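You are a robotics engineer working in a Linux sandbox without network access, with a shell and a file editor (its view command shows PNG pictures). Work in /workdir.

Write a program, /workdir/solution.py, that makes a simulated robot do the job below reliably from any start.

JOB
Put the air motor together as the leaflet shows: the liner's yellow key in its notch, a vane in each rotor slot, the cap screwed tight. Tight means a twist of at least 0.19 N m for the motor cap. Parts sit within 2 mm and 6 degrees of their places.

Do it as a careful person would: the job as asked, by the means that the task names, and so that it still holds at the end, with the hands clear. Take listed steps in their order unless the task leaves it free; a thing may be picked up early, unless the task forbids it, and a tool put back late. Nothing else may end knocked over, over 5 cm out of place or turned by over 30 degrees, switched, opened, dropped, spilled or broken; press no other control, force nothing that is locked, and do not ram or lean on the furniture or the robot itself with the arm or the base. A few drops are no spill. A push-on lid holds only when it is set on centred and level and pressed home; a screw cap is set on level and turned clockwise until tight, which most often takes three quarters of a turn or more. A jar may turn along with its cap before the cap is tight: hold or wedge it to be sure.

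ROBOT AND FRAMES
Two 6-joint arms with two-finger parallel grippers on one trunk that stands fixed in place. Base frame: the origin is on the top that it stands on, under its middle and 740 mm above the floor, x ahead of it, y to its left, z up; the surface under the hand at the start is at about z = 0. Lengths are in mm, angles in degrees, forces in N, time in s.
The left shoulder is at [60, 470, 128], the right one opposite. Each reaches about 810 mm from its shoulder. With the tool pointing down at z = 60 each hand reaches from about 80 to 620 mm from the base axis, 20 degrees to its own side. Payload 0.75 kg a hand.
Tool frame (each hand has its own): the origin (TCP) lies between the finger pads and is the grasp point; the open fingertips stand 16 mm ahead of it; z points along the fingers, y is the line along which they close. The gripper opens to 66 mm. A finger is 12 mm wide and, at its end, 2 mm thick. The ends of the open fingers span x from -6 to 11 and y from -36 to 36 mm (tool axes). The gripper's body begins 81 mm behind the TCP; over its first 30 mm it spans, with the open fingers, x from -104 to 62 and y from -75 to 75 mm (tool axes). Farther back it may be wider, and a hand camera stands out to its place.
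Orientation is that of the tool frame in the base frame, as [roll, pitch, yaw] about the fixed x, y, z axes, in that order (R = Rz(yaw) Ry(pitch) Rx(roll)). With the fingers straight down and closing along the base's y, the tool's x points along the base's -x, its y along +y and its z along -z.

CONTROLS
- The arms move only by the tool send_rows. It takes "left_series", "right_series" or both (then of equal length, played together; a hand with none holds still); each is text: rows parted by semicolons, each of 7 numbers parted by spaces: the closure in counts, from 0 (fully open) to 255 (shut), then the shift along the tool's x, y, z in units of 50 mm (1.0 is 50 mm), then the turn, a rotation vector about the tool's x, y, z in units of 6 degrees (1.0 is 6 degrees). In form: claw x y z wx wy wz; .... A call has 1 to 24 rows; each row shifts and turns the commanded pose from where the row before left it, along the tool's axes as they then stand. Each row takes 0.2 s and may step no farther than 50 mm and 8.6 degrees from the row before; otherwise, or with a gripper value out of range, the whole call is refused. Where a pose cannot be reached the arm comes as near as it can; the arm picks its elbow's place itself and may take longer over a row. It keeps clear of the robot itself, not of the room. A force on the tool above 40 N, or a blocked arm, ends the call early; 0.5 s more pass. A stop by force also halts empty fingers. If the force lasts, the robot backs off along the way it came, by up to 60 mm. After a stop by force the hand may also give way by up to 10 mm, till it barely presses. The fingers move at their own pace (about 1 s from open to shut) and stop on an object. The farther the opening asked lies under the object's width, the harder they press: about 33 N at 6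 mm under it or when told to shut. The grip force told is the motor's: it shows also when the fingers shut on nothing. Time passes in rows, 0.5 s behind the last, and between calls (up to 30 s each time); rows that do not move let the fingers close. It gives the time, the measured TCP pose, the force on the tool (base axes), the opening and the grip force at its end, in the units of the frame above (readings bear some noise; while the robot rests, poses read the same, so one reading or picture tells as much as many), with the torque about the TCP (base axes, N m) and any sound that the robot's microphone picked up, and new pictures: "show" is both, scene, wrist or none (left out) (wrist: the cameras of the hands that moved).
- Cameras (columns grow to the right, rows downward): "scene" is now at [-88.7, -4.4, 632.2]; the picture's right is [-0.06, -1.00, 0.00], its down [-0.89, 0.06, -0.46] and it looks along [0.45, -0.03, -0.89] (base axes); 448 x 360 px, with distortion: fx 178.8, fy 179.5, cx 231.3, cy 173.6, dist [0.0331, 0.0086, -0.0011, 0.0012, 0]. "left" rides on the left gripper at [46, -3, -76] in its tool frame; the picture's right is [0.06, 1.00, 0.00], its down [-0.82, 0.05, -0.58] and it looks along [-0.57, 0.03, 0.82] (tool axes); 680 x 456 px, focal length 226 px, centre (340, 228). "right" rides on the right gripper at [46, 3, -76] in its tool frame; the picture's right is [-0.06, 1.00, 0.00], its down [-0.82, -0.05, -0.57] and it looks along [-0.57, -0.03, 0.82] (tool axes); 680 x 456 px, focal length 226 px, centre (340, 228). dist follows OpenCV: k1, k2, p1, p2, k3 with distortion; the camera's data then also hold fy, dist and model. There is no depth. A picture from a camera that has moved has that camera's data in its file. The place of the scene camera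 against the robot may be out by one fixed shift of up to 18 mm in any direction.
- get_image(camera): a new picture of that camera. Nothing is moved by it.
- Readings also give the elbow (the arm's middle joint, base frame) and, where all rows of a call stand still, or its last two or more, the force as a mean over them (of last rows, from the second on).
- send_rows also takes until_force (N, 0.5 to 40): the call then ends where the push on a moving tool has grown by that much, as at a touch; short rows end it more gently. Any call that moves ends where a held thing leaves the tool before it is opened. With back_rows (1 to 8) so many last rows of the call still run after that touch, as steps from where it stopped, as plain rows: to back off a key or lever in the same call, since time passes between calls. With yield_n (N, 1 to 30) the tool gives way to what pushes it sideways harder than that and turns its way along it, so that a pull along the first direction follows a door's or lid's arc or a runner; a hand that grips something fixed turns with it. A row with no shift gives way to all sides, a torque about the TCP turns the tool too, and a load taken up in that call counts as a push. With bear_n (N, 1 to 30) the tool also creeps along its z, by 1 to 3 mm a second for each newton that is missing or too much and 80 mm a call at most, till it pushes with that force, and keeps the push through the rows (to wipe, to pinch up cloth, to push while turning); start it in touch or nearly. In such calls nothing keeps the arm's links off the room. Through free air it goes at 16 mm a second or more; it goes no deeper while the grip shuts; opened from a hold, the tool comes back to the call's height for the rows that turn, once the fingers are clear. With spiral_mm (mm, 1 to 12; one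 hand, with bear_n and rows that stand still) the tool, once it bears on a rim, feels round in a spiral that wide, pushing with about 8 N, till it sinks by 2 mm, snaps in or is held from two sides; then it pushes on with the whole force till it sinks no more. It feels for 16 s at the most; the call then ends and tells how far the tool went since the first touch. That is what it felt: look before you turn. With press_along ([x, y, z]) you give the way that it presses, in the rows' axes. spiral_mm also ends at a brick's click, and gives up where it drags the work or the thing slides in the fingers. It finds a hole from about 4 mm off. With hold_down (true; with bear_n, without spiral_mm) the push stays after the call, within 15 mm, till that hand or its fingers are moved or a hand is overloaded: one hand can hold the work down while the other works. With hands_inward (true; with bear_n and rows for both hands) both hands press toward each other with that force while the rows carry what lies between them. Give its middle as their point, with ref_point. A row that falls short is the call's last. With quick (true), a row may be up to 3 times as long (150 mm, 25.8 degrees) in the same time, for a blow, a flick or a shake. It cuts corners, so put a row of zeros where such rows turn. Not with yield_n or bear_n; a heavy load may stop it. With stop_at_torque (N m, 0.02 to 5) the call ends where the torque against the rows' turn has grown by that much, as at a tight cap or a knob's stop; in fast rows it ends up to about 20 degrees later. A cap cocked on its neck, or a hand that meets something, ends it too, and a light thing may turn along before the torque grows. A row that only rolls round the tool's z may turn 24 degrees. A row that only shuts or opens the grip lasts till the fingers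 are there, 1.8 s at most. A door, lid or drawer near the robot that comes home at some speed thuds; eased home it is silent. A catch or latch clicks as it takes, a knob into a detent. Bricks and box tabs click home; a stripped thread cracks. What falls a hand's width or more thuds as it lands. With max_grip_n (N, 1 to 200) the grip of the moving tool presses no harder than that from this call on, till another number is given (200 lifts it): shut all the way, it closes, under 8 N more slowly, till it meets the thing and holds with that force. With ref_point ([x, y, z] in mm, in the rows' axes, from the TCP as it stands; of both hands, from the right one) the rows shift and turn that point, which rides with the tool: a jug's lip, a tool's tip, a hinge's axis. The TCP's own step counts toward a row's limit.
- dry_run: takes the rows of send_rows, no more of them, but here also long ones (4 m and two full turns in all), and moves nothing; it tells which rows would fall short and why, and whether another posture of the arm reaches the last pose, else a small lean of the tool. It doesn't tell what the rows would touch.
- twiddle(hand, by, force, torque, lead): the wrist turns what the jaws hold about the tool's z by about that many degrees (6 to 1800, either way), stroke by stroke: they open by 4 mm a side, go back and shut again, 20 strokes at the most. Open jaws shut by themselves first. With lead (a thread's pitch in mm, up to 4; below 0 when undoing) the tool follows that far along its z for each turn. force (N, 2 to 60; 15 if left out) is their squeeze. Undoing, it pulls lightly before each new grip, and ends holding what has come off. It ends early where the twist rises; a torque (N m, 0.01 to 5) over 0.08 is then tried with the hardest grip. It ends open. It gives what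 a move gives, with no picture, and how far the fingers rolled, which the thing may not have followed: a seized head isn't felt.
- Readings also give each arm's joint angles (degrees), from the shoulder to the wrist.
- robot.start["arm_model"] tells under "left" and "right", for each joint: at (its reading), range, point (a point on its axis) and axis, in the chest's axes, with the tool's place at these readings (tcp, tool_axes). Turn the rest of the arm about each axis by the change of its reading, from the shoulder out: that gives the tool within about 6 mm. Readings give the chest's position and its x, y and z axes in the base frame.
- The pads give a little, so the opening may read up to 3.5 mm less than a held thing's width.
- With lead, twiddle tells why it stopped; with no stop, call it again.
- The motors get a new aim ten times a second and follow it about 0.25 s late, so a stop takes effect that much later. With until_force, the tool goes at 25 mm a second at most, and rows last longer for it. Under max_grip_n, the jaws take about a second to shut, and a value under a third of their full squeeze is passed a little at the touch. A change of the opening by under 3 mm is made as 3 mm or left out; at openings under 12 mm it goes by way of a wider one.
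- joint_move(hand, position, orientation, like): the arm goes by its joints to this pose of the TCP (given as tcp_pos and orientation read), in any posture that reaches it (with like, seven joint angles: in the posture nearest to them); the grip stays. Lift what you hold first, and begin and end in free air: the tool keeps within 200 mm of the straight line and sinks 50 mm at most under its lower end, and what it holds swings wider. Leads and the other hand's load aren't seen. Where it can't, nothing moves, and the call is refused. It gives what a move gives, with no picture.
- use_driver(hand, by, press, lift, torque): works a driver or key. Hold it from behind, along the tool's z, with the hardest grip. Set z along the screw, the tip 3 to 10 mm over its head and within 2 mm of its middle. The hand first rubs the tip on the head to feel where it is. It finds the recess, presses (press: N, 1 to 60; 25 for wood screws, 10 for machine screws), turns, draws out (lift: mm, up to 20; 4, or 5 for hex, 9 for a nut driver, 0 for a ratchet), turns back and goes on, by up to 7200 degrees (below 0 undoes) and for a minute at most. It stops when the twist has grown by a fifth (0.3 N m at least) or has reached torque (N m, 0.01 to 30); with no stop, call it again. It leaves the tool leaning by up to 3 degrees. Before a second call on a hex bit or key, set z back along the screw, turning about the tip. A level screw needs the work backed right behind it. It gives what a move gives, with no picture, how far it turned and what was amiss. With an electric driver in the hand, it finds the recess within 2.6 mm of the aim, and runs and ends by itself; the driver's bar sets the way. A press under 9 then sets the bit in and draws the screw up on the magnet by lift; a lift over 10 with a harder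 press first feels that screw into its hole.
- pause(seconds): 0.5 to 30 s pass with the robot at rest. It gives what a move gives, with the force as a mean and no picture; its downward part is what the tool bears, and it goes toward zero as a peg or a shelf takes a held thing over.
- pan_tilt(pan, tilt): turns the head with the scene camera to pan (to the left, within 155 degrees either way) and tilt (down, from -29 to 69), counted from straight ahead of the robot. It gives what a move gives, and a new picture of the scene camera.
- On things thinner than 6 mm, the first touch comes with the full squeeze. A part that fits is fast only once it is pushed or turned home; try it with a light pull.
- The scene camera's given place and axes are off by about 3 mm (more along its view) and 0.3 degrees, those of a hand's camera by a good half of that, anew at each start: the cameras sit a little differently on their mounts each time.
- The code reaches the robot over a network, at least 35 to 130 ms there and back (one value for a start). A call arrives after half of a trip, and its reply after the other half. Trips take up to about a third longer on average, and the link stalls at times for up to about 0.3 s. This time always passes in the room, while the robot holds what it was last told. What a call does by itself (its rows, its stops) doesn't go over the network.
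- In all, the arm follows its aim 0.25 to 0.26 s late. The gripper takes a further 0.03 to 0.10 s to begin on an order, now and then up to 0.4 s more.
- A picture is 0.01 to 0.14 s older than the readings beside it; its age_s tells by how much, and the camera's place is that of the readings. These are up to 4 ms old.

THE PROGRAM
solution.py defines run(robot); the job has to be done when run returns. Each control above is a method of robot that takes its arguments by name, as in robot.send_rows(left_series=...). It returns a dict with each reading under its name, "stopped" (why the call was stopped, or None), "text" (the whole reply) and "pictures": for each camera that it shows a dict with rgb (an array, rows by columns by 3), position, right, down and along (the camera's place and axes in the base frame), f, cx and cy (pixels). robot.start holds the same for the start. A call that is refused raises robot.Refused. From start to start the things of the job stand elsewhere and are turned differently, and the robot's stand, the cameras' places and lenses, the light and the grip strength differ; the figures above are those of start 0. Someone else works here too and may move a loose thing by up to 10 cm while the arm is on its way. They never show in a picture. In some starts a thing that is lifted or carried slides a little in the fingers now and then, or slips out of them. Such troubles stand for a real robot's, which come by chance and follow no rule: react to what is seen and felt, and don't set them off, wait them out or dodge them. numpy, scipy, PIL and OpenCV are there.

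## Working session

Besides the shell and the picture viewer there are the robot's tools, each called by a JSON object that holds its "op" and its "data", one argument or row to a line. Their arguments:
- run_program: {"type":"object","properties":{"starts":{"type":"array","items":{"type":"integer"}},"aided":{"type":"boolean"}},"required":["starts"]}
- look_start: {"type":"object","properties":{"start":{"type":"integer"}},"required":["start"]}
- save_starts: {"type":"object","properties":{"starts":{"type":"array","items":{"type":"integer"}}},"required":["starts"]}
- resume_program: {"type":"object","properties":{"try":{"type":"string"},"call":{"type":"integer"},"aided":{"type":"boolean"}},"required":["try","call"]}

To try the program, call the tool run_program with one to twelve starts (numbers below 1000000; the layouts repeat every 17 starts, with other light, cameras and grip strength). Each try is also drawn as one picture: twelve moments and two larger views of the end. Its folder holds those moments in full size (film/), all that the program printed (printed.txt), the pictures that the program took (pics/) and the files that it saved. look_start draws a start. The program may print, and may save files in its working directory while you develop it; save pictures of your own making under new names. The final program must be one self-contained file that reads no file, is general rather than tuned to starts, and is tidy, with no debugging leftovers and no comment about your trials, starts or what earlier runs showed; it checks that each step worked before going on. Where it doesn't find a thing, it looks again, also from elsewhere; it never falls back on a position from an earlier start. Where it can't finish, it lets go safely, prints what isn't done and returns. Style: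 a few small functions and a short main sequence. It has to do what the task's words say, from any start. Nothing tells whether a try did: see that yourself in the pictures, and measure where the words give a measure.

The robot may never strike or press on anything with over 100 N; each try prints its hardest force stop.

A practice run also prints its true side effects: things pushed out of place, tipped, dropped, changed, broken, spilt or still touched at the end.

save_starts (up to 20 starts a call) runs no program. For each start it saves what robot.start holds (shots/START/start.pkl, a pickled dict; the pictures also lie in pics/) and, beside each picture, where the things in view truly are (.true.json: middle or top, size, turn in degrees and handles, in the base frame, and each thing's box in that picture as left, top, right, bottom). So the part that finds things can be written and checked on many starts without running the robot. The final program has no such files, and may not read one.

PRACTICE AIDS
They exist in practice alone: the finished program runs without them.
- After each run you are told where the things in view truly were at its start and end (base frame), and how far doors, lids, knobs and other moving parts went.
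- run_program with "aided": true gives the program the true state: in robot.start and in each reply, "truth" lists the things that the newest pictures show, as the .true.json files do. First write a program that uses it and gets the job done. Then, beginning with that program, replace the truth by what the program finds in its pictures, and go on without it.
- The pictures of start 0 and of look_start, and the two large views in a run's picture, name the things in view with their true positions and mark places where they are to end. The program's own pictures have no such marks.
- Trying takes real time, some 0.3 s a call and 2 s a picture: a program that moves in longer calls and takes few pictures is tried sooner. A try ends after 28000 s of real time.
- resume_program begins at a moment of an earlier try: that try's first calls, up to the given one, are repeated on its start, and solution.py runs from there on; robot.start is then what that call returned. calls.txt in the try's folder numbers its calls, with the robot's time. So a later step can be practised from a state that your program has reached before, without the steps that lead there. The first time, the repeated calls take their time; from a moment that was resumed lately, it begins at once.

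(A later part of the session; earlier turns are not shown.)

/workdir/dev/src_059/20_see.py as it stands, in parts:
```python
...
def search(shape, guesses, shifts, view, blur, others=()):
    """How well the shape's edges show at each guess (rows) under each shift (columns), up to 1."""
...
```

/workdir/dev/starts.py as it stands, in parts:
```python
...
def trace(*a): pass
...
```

{"op": "run_program", "data": {
  "starts": [302,303,304,305,306,307,308,309,310,311,312,313]
}}

```text
start 302: the program ran to its end; ended at 823 s after 712 calls; force stops 0; side effects: none; picture: runs/068_start302/film.png
truly, at the start (base frame, mm): slotted rotor middle [181.0, 113.0, 27.0], turned 59.0 degrees; rotor vane middle [298.0, 246.0, 21.0], turned -12.0 degrees; rotor vane middle [291.0, 210.0, 21.0], turned -12.0 degrees; rotor vane middle [283.0, 175.0, 21.0], turned -12.0 degrees; rotor vane middle [276.0, 140.0, 21.0], turned -12.0 degrees; cylinder liner middle [422.0, 129.0, 17.0], turned 121.0 degrees; brass end plate middle [379.0, -162.0, 5.0], turned 82.0 degrees; motor cap middle [463.0, -31.0, 22.0], turned -107.0 degrees; vane block middle [294.0, 226.0, 8.0], turned -102.0 degrees; leaflet middle [631.0, 16.0, 133.0], turned -88.0 degrees
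truly, at the end (base frame, mm): cylinder liner middle [344.0, 50.0, 79.0], turned -90.0 degrees; brass end plate middle [345.0, 50.0, 101.0], turned 98.0 degrees; motor cap middle [345.0, 50.0, 89.0], turned -89.0 degrees; vane block middle [298.0, 230.0, 8.0], turned -102.0 degrees
The air motor is together and its cap is tight.

start 303: the program ran to its end; ended at 885 s after 829 calls; force stops 0; side effects: none; picture: runs/068_start303/film.png
truly, at the start (base frame, mm): slotted rotor middle [375.0, 217.0, 27.0], turned 169.0 degrees; cylinder liner middle [102.0, -71.0, 17.0], turned 54.0 degrees; brass end plate middle [258.0, -217.0, 5.0], turned -113.0 degrees; motor cap middle [322.0, -48.0, 22.0], turned 145.0 degrees; torch middle [615.0, -420.0, 22.0], turned -105.0 degrees; notebook middle [575.0, 530.0, 7.0], turned -84.0 degrees; vane block middle [124.0, 229.0, 8.0], turned -94.0 degrees; leaflet middle [552.0, 117.0, 133.0], turned -81.0 degrees
truly, at the end (base frame, mm): slotted rotor middle [245.0, 50.0, 79.0], turned 160.0 degrees; brass end plate middle [245.0, 51.0, 101.0], turned -82.0 degrees; motor cap middle [245.0, 50.0, 89.0], turned 132.0 degrees; vane block middle [124.0, 227.0, 8.0], turned -93.0 degrees; notebook middle [575.0, 530.0, 7.0], turned -84.0 degrees; torch middle [615.0, -420.0, 22.0], turned -105.0 degrees; leaflet middle [552.0, 117.0, 133.0], turned -81.0 degrees
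The air motor is together and its cap is tight.

start 304: the program ran to its end; ended at 1051 s after 882 calls; force stops 0; side effects: none; picture: runs/068_start304/film.png
truly, at the start (base frame, mm): slotted rotor middle [316.0, 52.0, 27.0], turned 176.0 degrees; rotor vane middle [138.0, 178.0, 21.0], turned -26.0 degrees; cylinder liner middle [220.0, -241.0, 17.0], turned -12.0 degrees; brass end plate middle [307.0, -207.0, 5.0], turned -165.0 degrees; motor cap middle [229.0, -517.0, 22.0], turned 76.0 degrees; leaflet middle [504.0, -205.0, 133.0], turned -77.0 degrees; vane block middle [129.0, 160.0, 8.0], turned -116.0 degrees; notebook middle [575.0, 380.0, 7.0], turned -84.0 degrees
truly, at the end (base frame, mm): slotted rotor middle [245.0, -100.0, 79.0], turned 158.0 degrees; rotor vane middle [234.0, -96.0, 79.0], turned -22.0 degrees; rotor vane middle [250.0, -88.0, 79.0], turned -111.0 degrees; cylinder liner middle [244.0, -100.0, 79.0], turned -90.0 degrees; brass end plate middle [244.0, -100.0, 101.0], turned -119.0 degrees; motor cap middle [245.0, -100.0, 89.0], turned 158.0 degrees; leaflet middle [504.0, -205.0, 133.0], turned -77.0 degrees; notebook middle [575.0, 380.0, 7.0], turned -84.0 degrees; vane block middle [129.0, 158.0, 8.0], turned -116.0 degrees; torch middle [615.0, -570.0, 22.0], turned -105.0 degrees
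Trouble: the right arm was stopped in row 6 (right hand): the held thing left the tool; the commanded pose is now the measured one.
The air motor is together and its cap is tight.

start 305: the program ran to its end; ended at 947 s after 805 calls; force stops 0; side effects: none; picture: runs/068_start305/film.png
truly, at the start (base frame, mm): slotted rotor middle [385.0, -35.0, 17.0], turned -88.0 degrees; rotor vane middle [336.0, 177.0, 21.0], turned -24.0 degrees; rotor vane middle [321.0, 144.0, 21.0], turned -24.0 degrees; rotor vane middle [307.0, 111.0, 21.0], turned -24.0 degrees; rotor vane middle [292.0, 78.0, 21.0], turned -24.0 degrees; cylinder liner middle [282.0, -226.0, 17.0], turned -107.0 degrees; brass end plate middle [169.0, -65.0, 5.0], turned -60.0 degrees; motor cap middle [298.0, -349.0, 22.0], turned 172.0 degrees; leaflet middle [559.0, -133.0, 133.0], turned -106.0 degrees; vane block middle [328.0, 159.0, 8.0], turned -114.0 degrees
truly, at the end (base frame, mm): slotted rotor middle [295.0, -100.0, 79.0], turned -122.0 degrees; rotor vane middle [285.0, -94.0, 79.0], turned -30.0 degrees; rotor vane middle [289.0, -110.0, 79.0], turned -122.0 degrees; rotor vane middle [301.0, -90.0, 79.0], turned -122.0 degrees; rotor vane middle [305.0, -106.0, 79.0], turned -31.0 degrees; cylinder liner middle [293.0, -100.0, 79.0], turned -92.0 degrees; brass end plate middle [294.0, -100.0, 101.0], turned -74.0 degrees; motor cap middle [295.0, -100.0, 89.0], turned -155.0 degrees; vane block middle [329.0, 160.0, 8.0], turned -113.0 degrees; notebook middle [625.0, 380.0, 7.0], turned -84.0 degrees; leaflet middle [559.0, -133.0, 133.0], turned -106.0 degrees
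The air motor is together and its cap is tight.

start 306: the program ran to its end; ended at 732 s after 685 calls; force stops 0; side effects: none; picture: runs/068_start306/film.png
truly, at the start (base frame, mm): slotted rotor middle [211.0, 37.0, 27.0], turned -149.0 degrees; rotor vane middle [266.0, 253.0, 21.0], turned -17.0 degrees; rotor vane middle [256.0, 219.0, 21.0], turned -17.0 degrees; rotor vane middle [246.0, 184.0, 21.0], turned -17.0 degrees; rotor vane middle [235.0, 150.0, 21.0], turned -17.0 degrees; cylinder liner middle [414.0, -101.0, 17.0], turned 23.0 degrees; brass end plate middle [405.0, -232.0, 5.0], turned 168.0 degrees; motor cap middle [252.0, -174.0, 22.0], turned 152.0 degrees; vane block middle [260.0, 234.0, 8.0], turned -107.0 degrees; leaflet middle [602.0, -15.0, 133.0], turned -88.0 degrees
truly, at the end (base frame, mm): slotted rotor middle [345.0, -50.0, 79.0], turned 170.0 degrees; rotor vane middle [347.0, -37.0, 79.0], turned -100.0 degrees; rotor vane middle [343.0, -62.0, 79.0], turned -100.0 degrees; rotor vane middle [334.0, -48.0, 79.0], turned -13.0 degrees; rotor vane middle [358.0, -53.0, 79.0], turned -12.0 degrees; cylinder liner middle [343.0, -50.0, 79.0], turned -90.0 degrees; brass end plate middle [345.0, -50.0, 101.0], turned -175.0 degrees; motor cap middle [345.0, -50.0, 89.0], turned 157.0 degrees; vane block middle [261.0, 236.0, 8.0], turned -107.0 degrees; notebook middle [675.0, 430.0, 7.0], turned -84.0 degrees
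The air motor is together and its cap is tight.

start 307: the program ran to its end; ended at 819 s after 726 calls; force stops 0; side effects: none; picture: runs/068_start307/film.png
truly, at the start (base frame, mm): slotted rotor middle [151.0, 203.0, 27.0], turned -105.0 degrees; rotor vane middle [254.0, 269.0, 21.0], turned 11.0 degrees; rotor vane middle [261.0, 234.0, 21.0], turned 11.0 degrees; rotor vane middle [268.0, 199.0, 21.0], turned 11.0 degrees; rotor vane middle [275.0, 163.0, 21.0], turned 11.0 degrees; cylinder liner middle [277.0, -75.0, 17.0], turned 13.0 degrees; brass end plate middle [327.0, -175.0, 5.0], turned 75.0 degrees; motor cap middle [426.0, -54.0, 22.0], turned 71.0 degrees; vane block middle [258.0, 250.0, 8.0], turned -79.0 degrees; leaflet middle [654.0, 153.0, 133.0], turned -90.0 degrees; torch middle [715.0, -420.0, 22.0], turned -105.0 degrees
truly, at the end (base frame, mm): slotted rotor middle [345.0, 50.0, 79.0], turned -10.0 degrees; rotor vane middle [343.0, 38.0, 79.0], turned -97.0 degrees; rotor vane middle [356.0, 48.0, 79.0], turned -10.0 degrees; rotor vane middle [333.0, 53.0, 79.0], turned -12.0 degrees; rotor vane middle [347.0, 62.0, 79.0], turned -101.0 degrees; cylinder liner middle [344.0, 50.0, 79.0], turned -90.0 degrees; motor cap middle [345.0, 50.0, 89.0], turned 86.0 degrees; vane block middle [258.0, 253.0, 8.0], turned -79.0 degrees
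Trouble: the rotor is not where it was.
The air motor is together and its cap is tight.

start 308: the program ran to its end; ended at 790 s after 701 calls; force stops 0; side effects: none; picture: runs/068_start308/film.png
truly, at the start (base frame, mm): slotted rotor middle [443.0, -28.0, 27.0], turned -49.0 degrees; rotor vane middle [391.0, 138.0, 21.0], turned 29.0 degrees; rotor vane middle [409.0, 107.0, 21.0], turned 29.0 degrees; rotor vane middle [426.0, 75.0, 21.0], turned 29.0 degrees; rotor vane middle [444.0, 44.0, 21.0], turned 29.0 degrees; cylinder liner middle [172.0, -275.0, 17.0], turned 147.0 degrees; brass end plate middle [372.0, -284.0, 5.0], turned -154.0 degrees; motor cap middle [271.0, -120.0, 22.0], turned -136.0 degrees; vane block middle [401.0, 121.0, 8.0], turned -61.0 degrees; leaflet middle [635.0, -113.0, 133.0], turned -89.0 degrees
truly, at the end (base frame, mm): slotted rotor middle [295.0, 0.0, 79.0], turned -23.0 degrees; rotor vane middle [284.0, 4.0, 79.0], turned -22.0 degrees; rotor vane middle [300.0, 11.0, 79.0], turned -113.0 degrees; rotor vane middle [306.0, -5.0, 79.0], turned -23.0 degrees; rotor vane middle [290.0, -11.0, 79.0], turned -113.0 degrees; cylinder liner middle [294.0, 0.0, 79.0], turned -90.0 degrees; motor cap middle [295.0, 0.0, 89.0], turned -136.0 degrees; vane block middle [400.0, 124.0, 8.0], turned -61.0 degrees; notebook middle [625.0, 480.0, 7.0], turned -84.0 degrees; torch middle [665.0, -470.0, 22.0], turned -105.0 degrees
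The air motor is together and its cap is tight.

start 309: the program ran to its end; ended at 960 s after 862 calls; force stops 0; side effects: none; picture: runs/068_start309/film.png
truly, at the start (base frame, mm): slotted rotor middle [165.0, 287.0, 27.0], turned -98.0 degrees; cylinder liner middle [423.0, 28.0, 17.0], turned 101.0 degrees; brass end plate middle [424.0, -190.0, 5.0], turned 179.0 degrees; motor cap middle [132.0, -346.0, 22.0], turned 150.0 degrees; vane block middle [272.0, 246.0, 8.0], turned -94.0 degrees; torch middle [665.0, -470.0, 22.0], turned -105.0 degrees; notebook middle [625.0, 480.0, 7.0], turned -84.0 degrees; leaflet middle [635.0, 95.0, 133.0], turned -86.0 degrees
truly, at the end (base frame, mm): slotted rotor middle [295.0, 0.0, 79.0], turned -111.0 degrees; rotor vane middle [284.0, 4.0, 79.0], turned -21.0 degrees; rotor vane middle [306.0, -4.0, 79.0], turned -19.0 degrees; rotor vane middle [291.0, -11.0, 79.0], turned -110.0 degrees; rotor vane middle [299.0, 11.0, 79.0], turned -111.0 degrees; cylinder liner middle [294.0, 0.0, 79.0], turned -91.0 degrees; motor cap middle [295.0, 0.0, 89.0], turned 157.0 degrees; vane block middle [276.0, 246.0, 8.0], turned -94.0 degrees; notebook middle [625.0, 480.0, 7.0], turned -84.0 degrees; torch middle [665.0, -470.0, 22.0], turned -105.0 degrees
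Trouble: the liner is not where it was.
The air motor is together and its cap is tight.

start 310: the program ran to its end; ended at 879 s after 736 calls; force stops 0; side effects: none; picture: runs/068_start310/film.png
truly, at the start (base frame, mm): slotted rotor middle [244.0, -9.0, 27.0], turned -23.0 degrees; rotor vane middle [283.0, 151.0, 21.0], turned -28.0 degrees; rotor vane middle [266.0, 119.0, 21.0], turned -28.0 degrees; rotor vane middle [249.0, 88.0, 21.0], turned -28.0 degrees; cylinder liner middle [305.0, -244.0, 17.0], turned -145.0 degrees; brass end plate middle [372.0, -40.0, 5.0], turned 87.0 degrees; motor cap middle [85.0, -75.0, 22.0], turned 102.0 degrees; vane block middle [273.0, 133.0, 8.0], turned -118.0 degrees; leaflet middle [538.0, 8.0, 133.0], turned -84.0 degrees; notebook middle [525.0, 380.0, 7.0], turned -84.0 degrees
truly, at the end (base frame, mm): slotted rotor middle [195.0, -100.0, 79.0], turned -26.0 degrees; cylinder liner middle [194.0, -100.0, 79.0], turned -88.0 degrees; motor cap middle [195.0, -100.0, 89.0], turned 116.0 degrees; notebook middle [525.0, 380.0, 7.0], turned -84.0 degrees; vane block middle [277.0, 136.0, 8.0], turned -118.0 degrees; torch middle [565.0, -570.0, 22.0], turned -105.0 degrees
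The air motor is together and its cap is tight.

start 311: the program ran to its end; ended at 914 s after 804 calls; force stops 0; side effects: none; picture: runs/068_start311/film.png
truly, at the start (base frame, mm): slotted rotor middle [279.0, 244.0, 27.0], turned -103.0 degrees; cylinder liner middle [196.0, -361.0, 17.0], turned -84.0 degrees; brass end plate middle [179.0, -71.0, 5.0], turned -18.0 degrees; motor cap middle [30.0, 103.0, 22.0], turned 80.0 degrees; torch middle [565.0, -420.0, 22.0], turned -105.0 degrees; notebook middle [525.0, 530.0, 7.0], turned -84.0 degrees; vane block middle [189.0, 235.0, 8.0], turned -76.0 degrees; masking tape middle [565.0, -820.0, 13.0], turned -90.0 degrees
truly, at the end (base frame, mm): slotted rotor middle [195.0, 50.0, 79.0], turned -123.0 degrees; brass end plate middle [195.0, 50.0, 101.0], turned -4.0 degrees; motor cap middle [195.0, 50.0, 89.0], turned -37.0 degrees; vane block middle [190.0, 234.0, 8.0], turned -76.0 degrees; torch middle [565.0, -420.0, 22.0], turned -105.0 degrees; notebook middle [525.0, 530.0, 7.0], turned -84.0 degrees
Trouble: the left arm was stopped in row 7 (left hand): the held thing left the tool; the commanded pose is now the measured one.
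Trouble: the left arm was stopped in row 6 (left hand): the held thing left the tool; the commanded pose is now the measured one.
The air motor is together and its cap is tight.

start 312: the program ran to its end; ended at 788 s after 703 calls; force stops 0; side effects: none; picture: runs/068_start312/film.png
truly, at the start (base frame, mm): slotted rotor middle [199.0, 95.0, 27.0], turned 108.0 degrees; rotor vane middle [293.0, 258.0, 21.0], turned 34.0 degrees; rotor vane middle [313.0, 228.0, 21.0], turned 34.0 degrees; rotor vane middle [333.0, 198.0, 21.0], turned 34.0 degrees; rotor vane middle [353.0, 168.0, 21.0], turned 34.0 degrees; cylinder liner middle [276.0, 62.0, 17.0], turned 50.0 degrees; brass end plate middle [173.0, -191.0, 5.0], turned 0.0 degrees; motor cap middle [185.0, -286.0, 22.0], turned 93.0 degrees; leaflet middle [503.0, -124.0, 133.0], turned -93.0 degrees; vane block middle [305.0, 241.0, 8.0], turned -56.0 degrees
truly, at the end (base frame, mm): slotted rotor middle [295.0, -50.0, 79.0], turned 78.0 degrees; rotor vane middle [292.0, -61.0, 79.0], turned -102.0 degrees; rotor vane middle [297.0, -38.0, 79.0], turned -101.0 degrees; rotor vane middle [284.0, -48.0, 79.0], turned -12.0 degrees; rotor vane middle [307.0, -53.0, 79.0], turned -14.0 degrees; cylinder liner middle [293.0, -50.0, 79.0], turned -88.0 degrees; brass end plate middle [295.0, -50.0, 101.0], turned -15.0 degrees; motor cap middle [295.0, -50.0, 89.0], turned 97.0 degrees; vane block middle [306.0, 241.0, 8.0], turned -56.0 degrees; leaflet middle [503.0, -124.0, 133.0], turned -93.0 degrees; notebook middle [625.0, 430.0, 7.0], turned -84.0 degrees; torch middle [665.0, -520.0, 22.0], turned -105.0 degrees
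The air motor is together and its cap is tight.

start 313: the program ran to its end; ended at 861 s after 733 calls; force stops 0; side effects: none; picture: runs/068_start313/film.png
truly, at the start (base frame, mm): slotted rotor middle [404.0, 225.0, 27.0], turned 55.0 degrees; rotor vane middle [233.0, 177.0, 21.0], turned 9.0 degrees; rotor vane middle [239.0, 142.0, 21.0], turned 9.0 degrees; rotor vane middle [245.0, 106.0, 21.0], turned 9.0 degrees; rotor vane middle [250.0, 70.0, 21.0], turned 9.0 degrees; cylinder liner middle [384.0, -173.0, 17.0], turned 119.0 degrees; brass end plate middle [306.0, -349.0, 5.0], turned 13.0 degrees; motor cap middle [264.0, -50.0, 22.0], turned -98.0 degrees; vane block middle [237.0, 157.0, 8.0], turned -81.0 degrees; leaflet middle [623.0, -127.0, 133.0], turned -73.0 degrees
truly, at the end (base frame, mm): slotted rotor middle [345.0, -50.0, 79.0], turned -10.0 degrees; rotor vane middle [343.0, -62.0, 79.0], turned -101.0 degrees; rotor vane middle [356.0, -52.0, 79.0], turned -11.0 degrees; rotor vane middle [347.0, -38.0, 79.0], turned -99.0 degrees; rotor vane middle [333.0, -48.0, 79.0], turned -11.0 degrees; cylinder liner middle [343.0, -50.0, 79.0], turned -91.0 degrees; brass end plate middle [345.0, -49.0, 101.0], turned 38.0 degrees; motor cap middle [345.0, -50.0, 89.0], turned -99.0 degrees; vane block middle [239.0, 157.0, 8.0], turned -80.0 degrees
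The air motor is together and its cap is tight.
```

```bash
cd /workdir && python3 dev/overm.py 068; cmp solution.py dev/final_064.py && echo same
```

```text
302 478:[12.5 11.8 11.7 11.9]
303 466:[13.1 12.2 12.7 14.5] 503:[12.9 12.1 12.8 13. ] 543:[11.7 12.3 12.3 12.9] 581:[11.9 12.1 13.  11.8] 617:[12.  12.  12.8 11.5]
304 687:[12.8 11.5 11.7 11.9]
305 578:[12.1 12.2 13.2 11.4] 616:[11.5 12.  11.7 11.7]
306 479:[12.5 11.9 12.3 12.5]
307 516:[12.1 12.2 12.4 11.3]
308 467:[12.4 11.6 12.1 11.7]
309 547:[13.4 11.5 12.2 11.5] 580:[13.7 11.5 11.9 11.9] 617:[13.  11.6 12.  12. ] 653:[12.3 11.6 12.1 12. ]
310 481:[14.2 12.2 11.6 11.7] 517:[12.3 11.9 11.9 11.8]
311 521:[11.4 11.8 11.7 11.8]
312 475:[12.8 11.5 11.7 12.3] 515:[12.6 12.  11.6 12.2]
313 486:[12.5 12.  13.1 11.9] 523:[12.4 12.2 12.4 12. ]
same
```

```bash
cd /workdir && python3 - <<'P'
import glob,re,numpy as np
D=[]
for f in glob.glob('runs/059_*/trace.txt')+glob.glob('runs/06[01]_*/trace.txt'):
    for l in open(f):
        m=re.search(r'RADII (\w+) \[([^\]]*)\].* y(-?\d+) t(\d+) TRUE \[([^\]]*)\]',l)
        if m:
            a=np.array(m[2].split(),float); t=np.array(m[5].split(),float)
            D.append((f,m[1],a,t,int(m[3])))
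# heading of slot 0 from the DOWN lines is not always there: use the sum of opposite errors and their difference
E=np.array([a-t for f,s,a,t,y in D])
print(len(E),'common',E.mean().round(2),'pair sum sd',((E[:,:2]+E[:,2:])/2).std().round(2),'pair diff sd',((E[:,:2]-E[:,2:])/2).std().round(2))
A=np.array([a for f,s,a,t,y in D]).ravel();T=np.array([t for f,s,a,t,y in D]).ravel()
for lo in np.arange(11.4,14.6,.4):
    s=(A>=lo-.01)&(A<lo+.39)
    if s.any(): print(round(lo,1),s.sum(),'true mean',T[s].mean().round(2),'meas',A[s].mean().round(2),'sd',(T-A)[s].std().round(2),'max',T[s].max())
P
```

```text
75 common 0.03 pair sum sd 0.25 pair diff sd 0.34
11.4 20 true mean 11.54 meas 11.65 sd 0.28 max 12.17
11.8 76 true mean 11.77 meas 11.92 sd 0.36 max 12.65
12.2 53 true mean 12.24 meas 12.35 sd 0.4 max 13.42
12.6 59 true mean 12.68 meas 12.76 sd 0.48 max 13.89
13.0 44 true mean 13.32 meas 13.15 sd 0.42 max 13.93
13.4 25 true mean 13.63 meas 13.53 sd 0.42 max 14.56
13.8 8 true mean 14.07 meas 13.88 sd 0.44 max 14.76
14.2 10 true mean 14.58 meas 14.36 sd 0.27 max 14.87
```

{"op": "run_program", "data": {
  "starts": [314,315,316,317,318,319,320,321,322,323,324,325]
}}

```text
start 314: the program ran to its end; ended at 880 s after 775 calls; force stops 0; side effects: none; picture: runs/069_start314/film.png
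truly, at the start (base frame, mm): slotted rotor middle [198.0, 199.0, 27.0], turned 5.0 degrees; cylinder liner middle [90.0, -160.0, 17.0], turned 170.0 degrees; brass end plate middle [200.0, -147.0, 5.0], turned 72.0 degrees; motor cap middle [260.0, -247.0, 22.0], turned -165.0 degrees; torch middle [515.0, -470.0, 22.0], turned -105.0 degrees; vane block middle [100.0, 260.0, 8.0], turned -101.0 degrees; notebook middle [475.0, 480.0, 7.0], turned -84.0 degrees
truly, at the end (base frame, mm): slotted rotor middle [145.0, 0.0, 79.0], turned -24.0 degrees; rotor vane middle [156.0, -5.0, 79.0], turned -25.0 degrees; rotor vane middle [134.0, 5.0, 79.0], turned -26.0 degrees; rotor vane middle [150.0, 11.0, 79.0], turned 64.0 degrees; rotor vane middle [140.0, -11.0, 79.0], turned -116.0 degrees; cylinder liner middle [144.0, 0.0, 79.0], turned -88.0 degrees; brass end plate middle [145.0, 1.0, 101.0], turned 101.0 degrees; motor cap middle [145.0, 0.0, 89.0], turned -133.0 degrees; notebook middle [475.0, 480.0, 7.0], turned -84.0 degrees; torch middle [515.0, -470.0, 22.0], turned -105.0 degrees; vane block middle [100.0, 258.0, 8.0], turned -101.0 degrees
Trouble: the right arm was stopped in row 6 (right hand): the held thing left the tool; the commanded pose is now the measured one.
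The air motor is together and its cap is tight.

start 315: the program ran to its end; ended at 740 s after 657 calls; force stops 0; side effects: none; picture: runs/069_start315/film.png
truly, at the start (base frame, mm): slotted rotor middle [132.0, 3.0, 27.0], turned -15.0 degrees; rotor vane middle [327.0, 285.0, 21.0], turned -3.0 degrees; rotor vane middle [326.0, 249.0, 21.0], turned -3.0 degrees; rotor vane middle [324.0, 213.0, 21.0], turned -3.0 degrees; rotor vane middle [322.0, 177.0, 21.0], turned -3.0 degrees; cylinder liner middle [214.0, 181.0, 17.0], turned 126.0 degrees; brass end plate middle [226.0, -345.0, 5.0], turned -38.0 degrees; motor cap middle [94.0, -146.0, 22.0], turned -67.0 degrees; vane block middle [326.0, 265.0, 8.0], turned -93.0 degrees; leaflet middle [607.0, 57.0, 133.0], turned -89.0 degrees
truly, at the end (base frame, mm): slotted rotor middle [245.0, 0.0, 79.0], turned -30.0 degrees; rotor vane middle [235.0, 6.0, 79.0], turned -30.0 degrees; rotor vane middle [239.0, -10.0, 79.0], turned -120.0 degrees; rotor vane middle [255.0, -6.0, 79.0], turned -30.0 degrees; rotor vane middle [251.0, 10.0, 79.0], turned -119.0 degrees; cylinder liner middle [244.0, 0.0, 79.0], turned -90.0 degrees; brass end plate middle [245.0, 0.0, 101.0], turned -9.0 degrees; motor cap middle [245.0, 0.0, 89.0], turned -53.0 degrees; vane block middle [327.0, 267.0, 8.0], turned -92.0 degrees; notebook middle [575.0, 480.0, 7.0], turned -84.0 degrees; torch middle [615.0, -470.0, 22.0], turned -105.0 degrees
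The air motor is together and its cap is tight.

start 316: the program ran to its end; ended at 748 s after 657 calls; force stops 0; side effects: none; picture: runs/069_start316/film.png
truly, at the start (base frame, mm): slotted rotor middle [334.0, 109.0, 27.0], turned -27.0 degrees; cylinder liner middle [138.0, 21.0, 17.0], turned 159.0 degrees; brass end plate middle [332.0, 8.0, 5.0], turned -1.0 degrees; motor cap middle [113.0, -235.0, 22.0], turned -28.0 degrees; torch middle [615.0, -470.0, 22.0], turned -105.0 degrees; vane block middle [115.0, 258.0, 8.0], turned -99.0 degrees
truly, at the end (base frame, mm): slotted rotor middle [245.0, 0.0, 79.0], turned -30.0 degrees; cylinder liner middle [243.0, 0.0, 79.0], turned -90.0 degrees; brass end plate middle [246.0, 0.0, 101.0], turned 0.0 degrees; motor cap middle [245.0, 0.0, 89.0], turned -26.0 degrees; vane block middle [116.0, 258.0, 8.0], turned -99.0 degrees; notebook middle [575.0, 480.0, 7.0], turned -84.0 degrees; torch middle [615.0, -470.0, 22.0], turned -105.0 degrees
The air motor is together and its cap is tight.

start 317: the program ran to its end; ended at 801 s after 673 calls; force stops 0; side effects: none; picture: runs/069_start317/film.png
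truly, at the start (base frame, mm): slotted rotor middle [101.0, 123.0, 27.0], turned 143.0 degrees; rotor vane middle [252.0, 236.0, 21.0], turned 35.0 degrees; rotor vane middle [272.0, 206.0, 21.0], turned 35.0 degrees; rotor vane middle [293.0, 177.0, 21.0], turned 35.0 degrees; rotor vane middle [314.0, 147.0, 21.0], turned 35.0 degrees; cylinder liner middle [335.0, -30.0, 17.0], turned 65.0 degrees; brass end plate middle [264.0, -210.0, 5.0], turned 107.0 degrees; motor cap middle [194.0, -78.0, 22.0], turned -23.0 degrees; leaflet middle [559.0, 25.0, 133.0], turned -84.0 degrees; vane block middle [263.0, 219.0, 8.0], turned -55.0 degrees
truly, at the end (base frame, mm): slotted rotor middle [245.0, 50.0, 79.0], turned 158.0 degrees; brass end plate middle [245.0, 50.0, 101.0], turned 138.0 degrees; motor cap middle [245.0, 50.0, 89.0], turned 9.0 degrees; vane block middle [265.0, 217.0, 8.0], turned -55.0 degrees; notebook middle [575.0, 530.0, 7.0], turned -84.0 degrees; torch middle [615.0, -420.0, 22.0], turned -105.0 degrees
The air motor is together and its cap is tight.

start 318: the program ran to its end; ended at 850 s after 719 calls; force stops 0; side effects: none; picture: runs/069_start318/film.png
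truly, at the start (base frame, mm): slotted rotor middle [336.0, 315.0, 27.0], turned 17.0 degrees; cylinder liner middle [116.0, 36.0, 17.0], turned -154.0 degrees; brass end plate middle [115.0, -242.0, 5.0], turned 148.0 degrees; motor cap middle [337.0, -267.0, 22.0], turned -109.0 degrees; torch middle [615.0, -470.0, 22.0], turned -105.0 degrees; vane block middle [182.0, 291.0, 8.0], turned -95.0 degrees; notebook middle [575.0, 480.0, 7.0], turned -84.0 degrees
truly, at the end (base frame, mm): slotted rotor middle [245.0, 0.0, 79.0], turned -15.0 degrees; rotor vane middle [249.0, 11.0, 79.0], turned -106.0 degrees; rotor vane middle [257.0, -3.0, 79.0], turned -17.0 degrees; rotor vane middle [242.0, -12.0, 79.0], turned -105.0 degrees; rotor vane middle [234.0, 3.0, 79.0], turned -18.0 degrees; cylinder liner middle [244.0, 0.0, 79.0], turned -91.0 degrees; motor cap middle [245.0, 0.0, 89.0], turned -48.0 degrees; vane block middle [182.0, 288.0, 8.0], turned -95.0 degrees; notebook middle [575.0, 480.0, 7.0], turned -84.0 degrees; torch middle [615.0, -470.0, 22.0], turned -105.0 degrees; leaflet middle [438.0, 19.0, 133.0], turned -97.0 degrees
Trouble: the liner did not sit right.
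The air motor is together and its cap is tight.

start 319: the program ran to its end; ended at 777 s after 710 calls; force stops 0; side effects: none; picture: runs/069_start319/film.png
truly, at the start (base frame, mm): slotted rotor middle [181.0, 113.0, 27.0], turned 59.0 degrees; rotor vane middle [298.0, 246.0, 21.0], turned -12.0 degrees; rotor vane middle [291.0, 210.0, 21.0], turned -12.0 degrees; rotor vane middle [283.0, 175.0, 21.0], turned -12.0 degrees; rotor vane middle [276.0, 140.0, 21.0], turned -12.0 degrees; cylinder liner middle [422.0, 129.0, 17.0], turned 121.0 degrees; brass end plate middle [379.0, -162.0, 5.0], turned 82.0 degrees; motor cap middle [463.0, -31.0, 22.0], turned -107.0 degrees; vane block middle [294.0, 226.0, 8.0], turned -102.0 degrees; leaflet middle [631.0, 16.0, 133.0], turned -88.0 degrees
truly, at the end (base frame, mm): slotted rotor middle [345.0, 50.0, 79.0], turned 76.0 degrees; cylinder liner middle [344.0, 50.0, 79.0], turned -90.0 degrees; brass end plate middle [345.0, 50.0, 101.0], turned 97.0 degrees; motor cap middle [345.0, 50.0, 89.0], turned -91.0 degrees; vane block middle [297.0, 229.0, 8.0], turned -102.0 degrees
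The air motor is together and its cap is tight.

start 320: the program ran to its end; ended at 866 s after 749 calls; force stops 0; side effects: none; picture: runs/069_start320/film.png
truly, at the start (base frame, mm): slotted rotor middle [375.0, 217.0, 27.0], turned 169.0 degrees; cylinder liner middle [102.0, -71.0, 17.0], turned 54.0 degrees; brass end plate middle [258.0, -217.0, 5.0], turned -113.0 degrees; motor cap middle [322.0, -48.0, 22.0], turned 145.0 degrees; leaflet middle [552.0, 117.0, 133.0], turned -81.0 degrees; vane block middle [124.0, 229.0, 8.0], turned -94.0 degrees
truly, at the end (base frame, mm): slotted rotor middle [245.0, 50.0, 79.0], turned 148.0 degrees; brass end plate middle [245.0, 50.0, 101.0], turned -83.0 degrees; motor cap middle [245.0, 50.0, 89.0], turned 135.0 degrees; vane block middle [125.0, 226.0, 8.0], turned -93.0 degrees; notebook middle [575.0, 530.0, 7.0], turned -84.0 degrees; torch middle [615.0, -420.0, 22.0], turned -105.0 degrees; leaflet middle [552.0, 117.0, 133.0], turned -81.0 degrees
The air motor is together and its cap is tight.

start 321: the program ran to its end; ended at 792 s after 715 calls; force stops 0; side effects: none; picture: runs/069_start321/film.png
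truly, at the start (base frame, mm): slotted rotor middle [316.0, 52.0, 27.0], turned 176.0 degrees; cylinder liner middle [220.0, -241.0, 17.0], turned -12.0 degrees; brass end plate middle [307.0, -207.0, 5.0], turned -165.0 degrees; motor cap middle [229.0, -517.0, 22.0], turned 76.0 degrees; leaflet middle [504.0, -205.0, 133.0], turned -77.0 degrees; vane block middle [129.0, 160.0, 8.0], turned -116.0 degrees; notebook middle [575.0, 380.0, 7.0], turned -84.0 degrees
truly, at the end (base frame, mm): rotor vane middle [241.0, -110.0, 79.0], turned -112.0 degrees; cylinder liner middle [243.0, -100.0, 79.0], turned -92.0 degrees; motor cap middle [245.0, -100.0, 89.0], turned 158.0 degrees; leaflet middle [504.0, -205.0, 133.0], turned -77.0 degrees; notebook middle [575.0, 380.0, 7.0], turned -84.0 degrees; vane block middle [128.0, 158.0, 8.0], turned -116.0 degrees; torch middle [615.0, -570.0, 22.0], turned -105.0 degrees
The air motor is together and its cap is tight.

start 322: the program ran to its end; ended at 944 s after 809 calls; force stops 0; side effects: none; picture: runs/069_start322/film.png
truly, at the start (base frame, mm): slotted rotor middle [385.0, -35.0, 17.0], turned -88.0 degrees; rotor vane middle [336.0, 177.0, 21.0], turned -24.0 degrees; rotor vane middle [321.0, 144.0, 21.0], turned -24.0 degrees; rotor vane middle [307.0, 111.0, 21.0], turned -24.0 degrees; rotor vane middle [292.0, 78.0, 21.0], turned -24.0 degrees; cylinder liner middle [282.0, -226.0, 17.0], turned -107.0 degrees; brass end plate middle [169.0, -65.0, 5.0], turned -60.0 degrees; motor cap middle [298.0, -349.0, 22.0], turned 172.0 degrees; leaflet middle [559.0, -133.0, 133.0], turned -106.0 degrees; vane block middle [328.0, 159.0, 8.0], turned -114.0 degrees
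truly, at the end (base frame, mm): slotted rotor middle [295.0, -100.0, 79.0], turned -120.0 degrees; rotor vane middle [285.0, -94.0, 79.0], turned -31.0 degrees; rotor vane middle [289.0, -110.0, 79.0], turned -121.0 degrees; rotor vane middle [300.0, -90.0, 79.0], turned -120.0 degrees; rotor vane middle [305.0, -106.0, 79.0], turned -29.0 degrees; cylinder liner middle [293.0, -100.0, 79.0], turned -88.0 degrees; brass end plate middle [294.0, -100.0, 101.0], turned -74.0 degrees; motor cap middle [295.0, -100.0, 89.0], turned -155.0 degrees; vane block middle [331.0, 161.0, 8.0], turned -113.0 degrees; notebook middle [625.0, 380.0, 7.0], turned -84.0 degrees; leaflet middle [559.0, -133.0, 133.0], turned -106.0 degrees
The air motor is together and its cap is tight.

start 323: the program ran to its end; ended at 932 s after 842 calls; force stops 0; side effects: none; picture: runs/069_start323/film.png
truly, at the start (base frame, mm): slotted rotor middle [211.0, 37.0, 27.0], turned -149.0 degrees; rotor vane middle [266.0, 253.0, 21.0], turned -17.0 degrees; rotor vane middle [256.0, 219.0, 21.0], turned -17.0 degrees; rotor vane middle [246.0, 184.0, 21.0], turned -17.0 degrees; rotor vane middle [235.0, 150.0, 21.0], turned -17.0 degrees; cylinder liner middle [414.0, -102.0, 17.0], turned 23.0 degrees; brass end plate middle [405.0, -232.0, 5.0], turned 168.0 degrees; motor cap middle [252.0, -175.0, 22.0], turned 152.0 degrees; vane block middle [261.0, 234.0, 8.0], turned -107.0 degrees; leaflet middle [602.0, -15.0, 133.0], turned -88.0 degrees
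truly, at the end (base frame, mm): motor cap middle [345.0, -50.0, 89.0], turned 158.0 degrees; vane block middle [262.0, 231.0, 8.0], turned -105.0 degrees; notebook middle [675.0, 430.0, 7.0], turned -84.0 degrees
Trouble: the right arm was stopped in row 4 (right hand): the held thing left the tool; the commanded pose is now the measured one.
The air motor is together and its cap is tight.

start 324: the program ran to its end; ended at 853 s after 748 calls; force stops 0; side effects: none; picture: runs/069_start324/film.png
truly, at the start (base frame, mm): slotted rotor middle [151.0, 203.0, 27.0], turned -105.0 degrees; rotor vane middle [255.0, 269.0, 21.0], turned 11.0 degrees; rotor vane middle [261.0, 234.0, 21.0], turned 11.0 degrees; rotor vane middle [268.0, 199.0, 21.0], turned 11.0 degrees; rotor vane middle [275.0, 163.0, 21.0], turned 11.0 degrees; cylinder liner middle [277.0, -75.0, 17.0], turned 13.0 degrees; brass end plate middle [327.0, -176.0, 5.0], turned 75.0 degrees; motor cap middle [426.0, -55.0, 22.0], turned 71.0 degrees; vane block middle [258.0, 250.0, 8.0], turned -79.0 degrees; leaflet middle [654.0, 153.0, 133.0], turned -90.0 degrees
truly, at the end (base frame, mm): cylinder liner middle [343.0, 50.0, 79.0], turned -89.0 degrees; motor cap middle [345.0, 50.0, 89.0], turned 89.0 degrees; vane block middle [259.0, 251.0, 8.0], turned -78.0 degrees
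Trouble: the cap is not where it was.
The air motor is together and its cap is tight.

start 325: the program ran to its end; ended at 985 s after 876 calls; force stops 0; side effects: none; picture: runs/069_start325/film.png
truly, at the start (base frame, mm): slotted rotor middle [443.0, -28.0, 27.0], turned -49.0 degrees; rotor vane middle [391.0, 138.0, 21.0], turned 29.0 degrees; rotor vane middle [409.0, 107.0, 21.0], turned 29.0 degrees; rotor vane middle [426.0, 75.0, 21.0], turned 29.0 degrees; rotor vane middle [444.0, 44.0, 21.0], turned 29.0 degrees; cylinder liner middle [172.0, -275.0, 17.0], turned 147.0 degrees; brass end plate middle [372.0, -284.0, 5.0], turned -154.0 degrees; motor cap middle [271.0, -120.0, 22.0], turned -136.0 degrees; vane block middle [401.0, 121.0, 8.0], turned -61.0 degrees; leaflet middle [635.0, -113.0, 133.0], turned -89.0 degrees
truly, at the end (base frame, mm): slotted rotor middle [295.0, 0.0, 79.0], turned -21.0 degrees; rotor vane middle [284.0, 4.0, 79.0], turned -22.0 degrees; rotor vane middle [300.0, 12.0, 79.0], turned 69.0 degrees; rotor vane middle [307.0, -5.0, 79.0], turned -21.0 degrees; rotor vane middle [291.0, -11.0, 79.0], turned -112.0 degrees; cylinder liner middle [293.0, 0.0, 79.0], turned -90.0 degrees; brass end plate middle [295.0, 0.0, 101.0], turned -124.0 degrees; motor cap middle [295.0, 0.0, 89.0], turned -135.0 degrees; vane block middle [400.0, 127.0, 8.0], turned -60.0 degrees; notebook middle [625.0, 480.0, 7.0], turned -84.0 degrees; torch middle [665.0, -470.0, 22.0], turned -105.0 degrees
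Trouble: the vane does not go in.
The air motor is together and its cap is tight.
```

```bash
cd /workdir && python3 dev/overm.py 069
```

```text
314 511:[11.7 12.4 12.  14.2] 553:[11.9 12.1 12.3 12.1]
315 465:[11.6 11.9 11.9 11.7]
316 458:[12.  11.9 11.7 11.5]
317 472:[12.5 12.4 11.7 12.7]
318 531:[11.5 12.2 12.9 12.3]
319 465:[11.6 12.  11.8 11.8]
320 492:[13.4 11.7 11.8 12.1] 530:[11.9 11.8 11.7 12.1]
321 483:[11.7 12.  12.8 11.8]
322 580:[13.2 11.8 12.1 12. ] 619:[11.8 11.9 11.9 11.7]
323 462:[11.8 11.6 11.8 13.8] 502:[12.  11.8 11.5 13.6] 544:[12.1 11.9 11.5 13.5]
324 460:[13.5 11.6 11.7 11.9] 505:[11.7 11.7 11.8 11.9]
325 517:[12.8 11.8 11.7 14.1] 552:[12.8 11.8 11.6 13.7] 592:[12.3 11.8 11.9 13.7] 638:[12.6 11.7 11.6 12.2]
```

```bash
cd /workdir && cmp solution.py dev/final_064.py && echo same; ls runs/069_start323/ runs/069_start323/pics | tail -60; cat dev/overm.py; cat dev/over.py
```

```text
same
631_left.json
631_left.png
633_left.json
633_left.png
635_left.json
635_left.png
638_left.json
638_left.png
641_right.json
641_right.png
643_right.json
643_right.png
645_right.json
645_right.png
647_right.json
647_right.png
649_scene.json
649_scene.png
653_right.json
653_right.png
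657_right.json
657_right.png
661_right.json
661_right.png
666_right.json
666_right.png
674_right.json
674_right.png
688_right.json
688_right.png
692_right.json
692_right.png
699_right.json
699_right.png
715_right.json
715_right.png
719_scene.json
719_scene.png
723_right.json
723_right.png
727_right.json
727_right.png
731_right.json
731_right.png
736_right.json
736_right.png
744_right.json
744_right.png
760_right.json
760_right.png
764_right.json
764_right.png
772_right.json
772_right.png
775_right.json
775_right.png
783_right.json
783_right.png
799_right.json
799_right.png
"""overm.py RUN [starts]: vane radii in every overhead look of each try, measured offline"""
from util import *
load('src/00_head.py','src/10_arm.py','src/20_see.py','src/30_shapes.py')
import os,sys
H={0:(345,-50),1:(345,50),2:(295,0),3:(295,0),4:(195,-100),5:(195,50),6:(295,-50),7:(345,-50),8:(145,0),9:(245,0),10:(245,0),11:(245,50),12:(245,0),13:(345,50),14:(245,50),15:(245,-100),16:(295,-100)}
run=sys.argv[1]
for d in sorted(glob.glob(f'runs/{run}_start*'),key=lambda d:int(d.split('start')[1])):
    s=int(d.split('start')[1])
    if len(sys.argv)>2 and str(s) not in sys.argv[2:]: continue
    fs=sorted(glob.glob(d+'/pics/*.png'),key=lambda f:int(os.path.basename(f).split('_')[0]));P=np.array([*H[s%17],95.]);out=[]
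    for f in fs:
        if 'scene' in f: continue
        j=json.load(open(f[:-3]+'json'));v=P-j['position']
        if not(np.hypot(*v[:2])<28 and -150<v[2]<-100 and j['along'][2]<-0.85): continue
        j['rgb']=cv2.imread(f)[...,::-1];w=View(j,camera_pose(j),np.median(j['rgb'][:150],(0,1)))
        h=best_match(HOUSING,[shift(*P[:2])@turn(2,a*DEG) for a in(-6,-3,0,3,6)],grid(24,2,(-8,0,8)),[w],2)[1]
        h=fit(HOUSING,h,[w],doubt(8,8,4,6),reaches=(6,6,4,3,2,1.5,1.5)).pose
        o=[(LINER,h@shift(z=FLOOR))]
        g=best_match(ROTOR,h@shift(z=FLOOR-9.8)@spins(3,90),grid(4,1),[w],1.2,o)[1]
        r=fit(ROTOR,g,[w],doubt(2,1,0.5,5),o)
        radii=np.arange(10,16,.1);tops=r.pose@QUARTERS[:,None,None]@shift(radii[:,None]+np.linspace(-4.6,4.6,24),0,VANE_TOP)
        b=[cv2.remap(w.image[...,RED],np.float32(w.project(t[...,:3,3])),None,cv2.INTER_LINEAR) for t in tops]
        if r.share>0.55 and np.mean(b,-1).max(-1).min()>0.15: out.append(f'{os.path.basename(f)[:3]}:{radii[np.sum(b,-1).argmax(-1)].round(1)}')
    print(s,*out)
"""over.py RUN [starts]: the last overhead look into the open motor of each try, rectified to the plane of the vane tops"""
import sys,glob,json,cv2,numpy as np,os
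H={0:(345,-50),1:(345,50),2:(295,0),3:(295,0),4:(195,-100),5:(195,50),6:(295,-50),7:(345,-50),8:(145,0),9:(245,0),10:(245,0),11:(245,50),12:(245,0),13:(345,50),14:(245,50),15:(245,-100),16:(295,-100)}
run=sys.argv[1];ims=[]
for d in sorted(glob.glob(f'runs/{run}_start*'),key=lambda d:int(d.split('start')[1])):
    s=int(d.split('start')[1])
    if len(sys.argv)>2 and str(s) not in sys.argv[2:]: continue
    fs=sorted(glob.glob(d+'/pics/*.png'),key=lambda f:int(os.path.basename(f).split('_')[0]));P=np.array([*H[s%17],95.]);c=[]
    for f in fs:
        if 'scene' in f: continue
        j=json.load(open(f[:-3]+'json'));v=P-j['position']
        if np.hypot(*v[:2])<28 and -150<v[2]<-100 and j['along'][2]<-0.85: c.append((f,j,v))
    f,j,v=c[-1];src=cv2.imread(f)
    cx,cy=j['cx']+j['f']*(v@j['right'])/(v@j['along']),j['cy']+j['f']*(v@j['down'])/(v@j['along'])
    im=cv2.copyMakeBorder(src,200,200,200,200,cv2.BORDER_CONSTANT);cx,cy=int(cx),int(cy)
    a=cv2.resize(im[cy+200-75:cy+200+75,cx+200-75:cx+200+75],(450,450),interpolation=cv2.INTER_CUBIC)
    cv2.putText(a,f'{s} {os.path.basename(f)[:-4]} looks {len(c)}',(3,14),0,0.5,(0,255,255),1);ims.append(a)
while len(ims)%3: ims.append(np.zeros_like(ims[0]))
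cv2.imwrite('view/a.png',np.vstack([np.hstack(ims[i:i+3]) for i in range(0,len(ims),3)]))
```

```bash
cd /workdir && cat runs/069_start323/printed.txt | tail -40; grep -n "" runs/069_start323/calls.txt | sed -n '535,640p' | cut -c1-150
```

```text
Trouble: the right arm was stopped in row 4 (right hand): the held thing left the tool; the commanded pose is now the measured one.
The air motor is together and its cap is tight.
535:535 581.9 s joint_move
536:536 582.6 s send_rows
537:537 582.9 s get_image
538:538 583.7 s send_rows
539:539 584.9 s send_rows
540:540 586.8 s joint_move
541:541 587.9 s joint_move
542:542 588.7 s send_rows
543:543 590.3 s send_rows
544:544 592.7 s joint_move
545:545 593.7 s joint_move
546:546 594.5 s send_rows
547:547 596.1 s send_rows
548:548 600.0 s joint_move
549:549 601.0 s joint_move
550:550 601.8 s send_rows
551:551 603.7 s send_rows
552:552 605.2 s send_rows
553:553 607.6 s joint_move
554:554 608.8 s joint_move
555:555 609.5 s send_rows
556:556 610.6 s joint_move
557:557 611.8 s send_rows
558:558 612.5 s send_rows
559:559 613.3 s send_rows
560:560 614.1 s send_rows
561:561 614.9 s send_rows
562:562 615.6 s send_rows
563:563 616.4 s send_rows
564:564 617.3 s send_rows
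565:565 618.2 s send_rows
566:566 619.0 s send_rows
567:567 619.8 s send_rows
568:568 621.5 s send_rows
569:569 622.3 s send_rows
570:570 623.0 s send_rows
571:571 623.8 s send_rows
572:572 624.6 s send_rows
573:573 625.4 s send_rows
574:574 626.2 s send_rows
575:575 627.0 s send_rows
576:576 628.9 s send_rows
577:577 629.7 s send_rows
578:578 631.8 s send_rows
579:579 632.6 s send_rows
580:580 633.3 s send_rows
581:581 634.1 s send_rows
582:582 636.5 s send_rows
583:583 637.7 s send_rows
584:584 639.1 s joint_move
585:585 640.7 s joint_move
586:586 641.5 s send_rows
587:587 642.8 s joint_move
588:588 643.6 s send_rows
589:589 644.8 s joint_move
590:590 645.6 s send_rows
591:591 646.8 s joint_move
592:592 647.6 s send_rows
593:593 649.2 s joint_move
594:594 650.9 s joint_move
595:595 651.6 s send_rows
596:596 652.9 s joint_move
597:597 653.7 s send_rows
598:598 655.0 s joint_move
599:599 655.7 s send_rows
600:600 656.9 s joint_move
601:601 657.7 s send_rows
602:602 659.4 s joint_move
603:603 659.4 s get_image
604:604 661.8 s send_rows
605:605 663.3 s joint_move
606:606 664.4 s joint_move
607:607 665.2 s send_rows
608:608 666.8 s send_rows
609:609 669.1 s joint_move
610:610 670.2 s joint_move
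611:611 671.0 s send_rows
612:612 672.6 s send_rows
613:613 676.5 s joint_move
614:614 677.5 s joint_move
615:615 678.3 s send_rows
616:616 680.1 s send_rows
617:617 681.6 s send_rows
618:618 684.3 s joint_move
619:619 685.5 s joint_move
620:620 686.3 s send_rows
621:621 687.2 s joint_move
622:622 688.5 s send_rows
623:623 689.3 s send_rows
624:624 690.1 s send_rows
625:625 690.9 s send_rows
626:626 691.6 s send_rows
627:627 692.4 s send_rows
628:628 693.2 s send_rows
629:629 694.0 s send_rows
630:630 694.8 s send_rows
631:631 695.6 s send_rows
632:632 697.4 s send_rows
633:633 698.1 s send_rows
634:634 698.9 s send_rows
635:635 699.7 s send_rows
636:636 700.5 s send_rows
637:637 701.2 s send_rows
638:638 702.0 s send_rows
639:639 702.8 s send_rows
640:640 704.8 s send_rows
```

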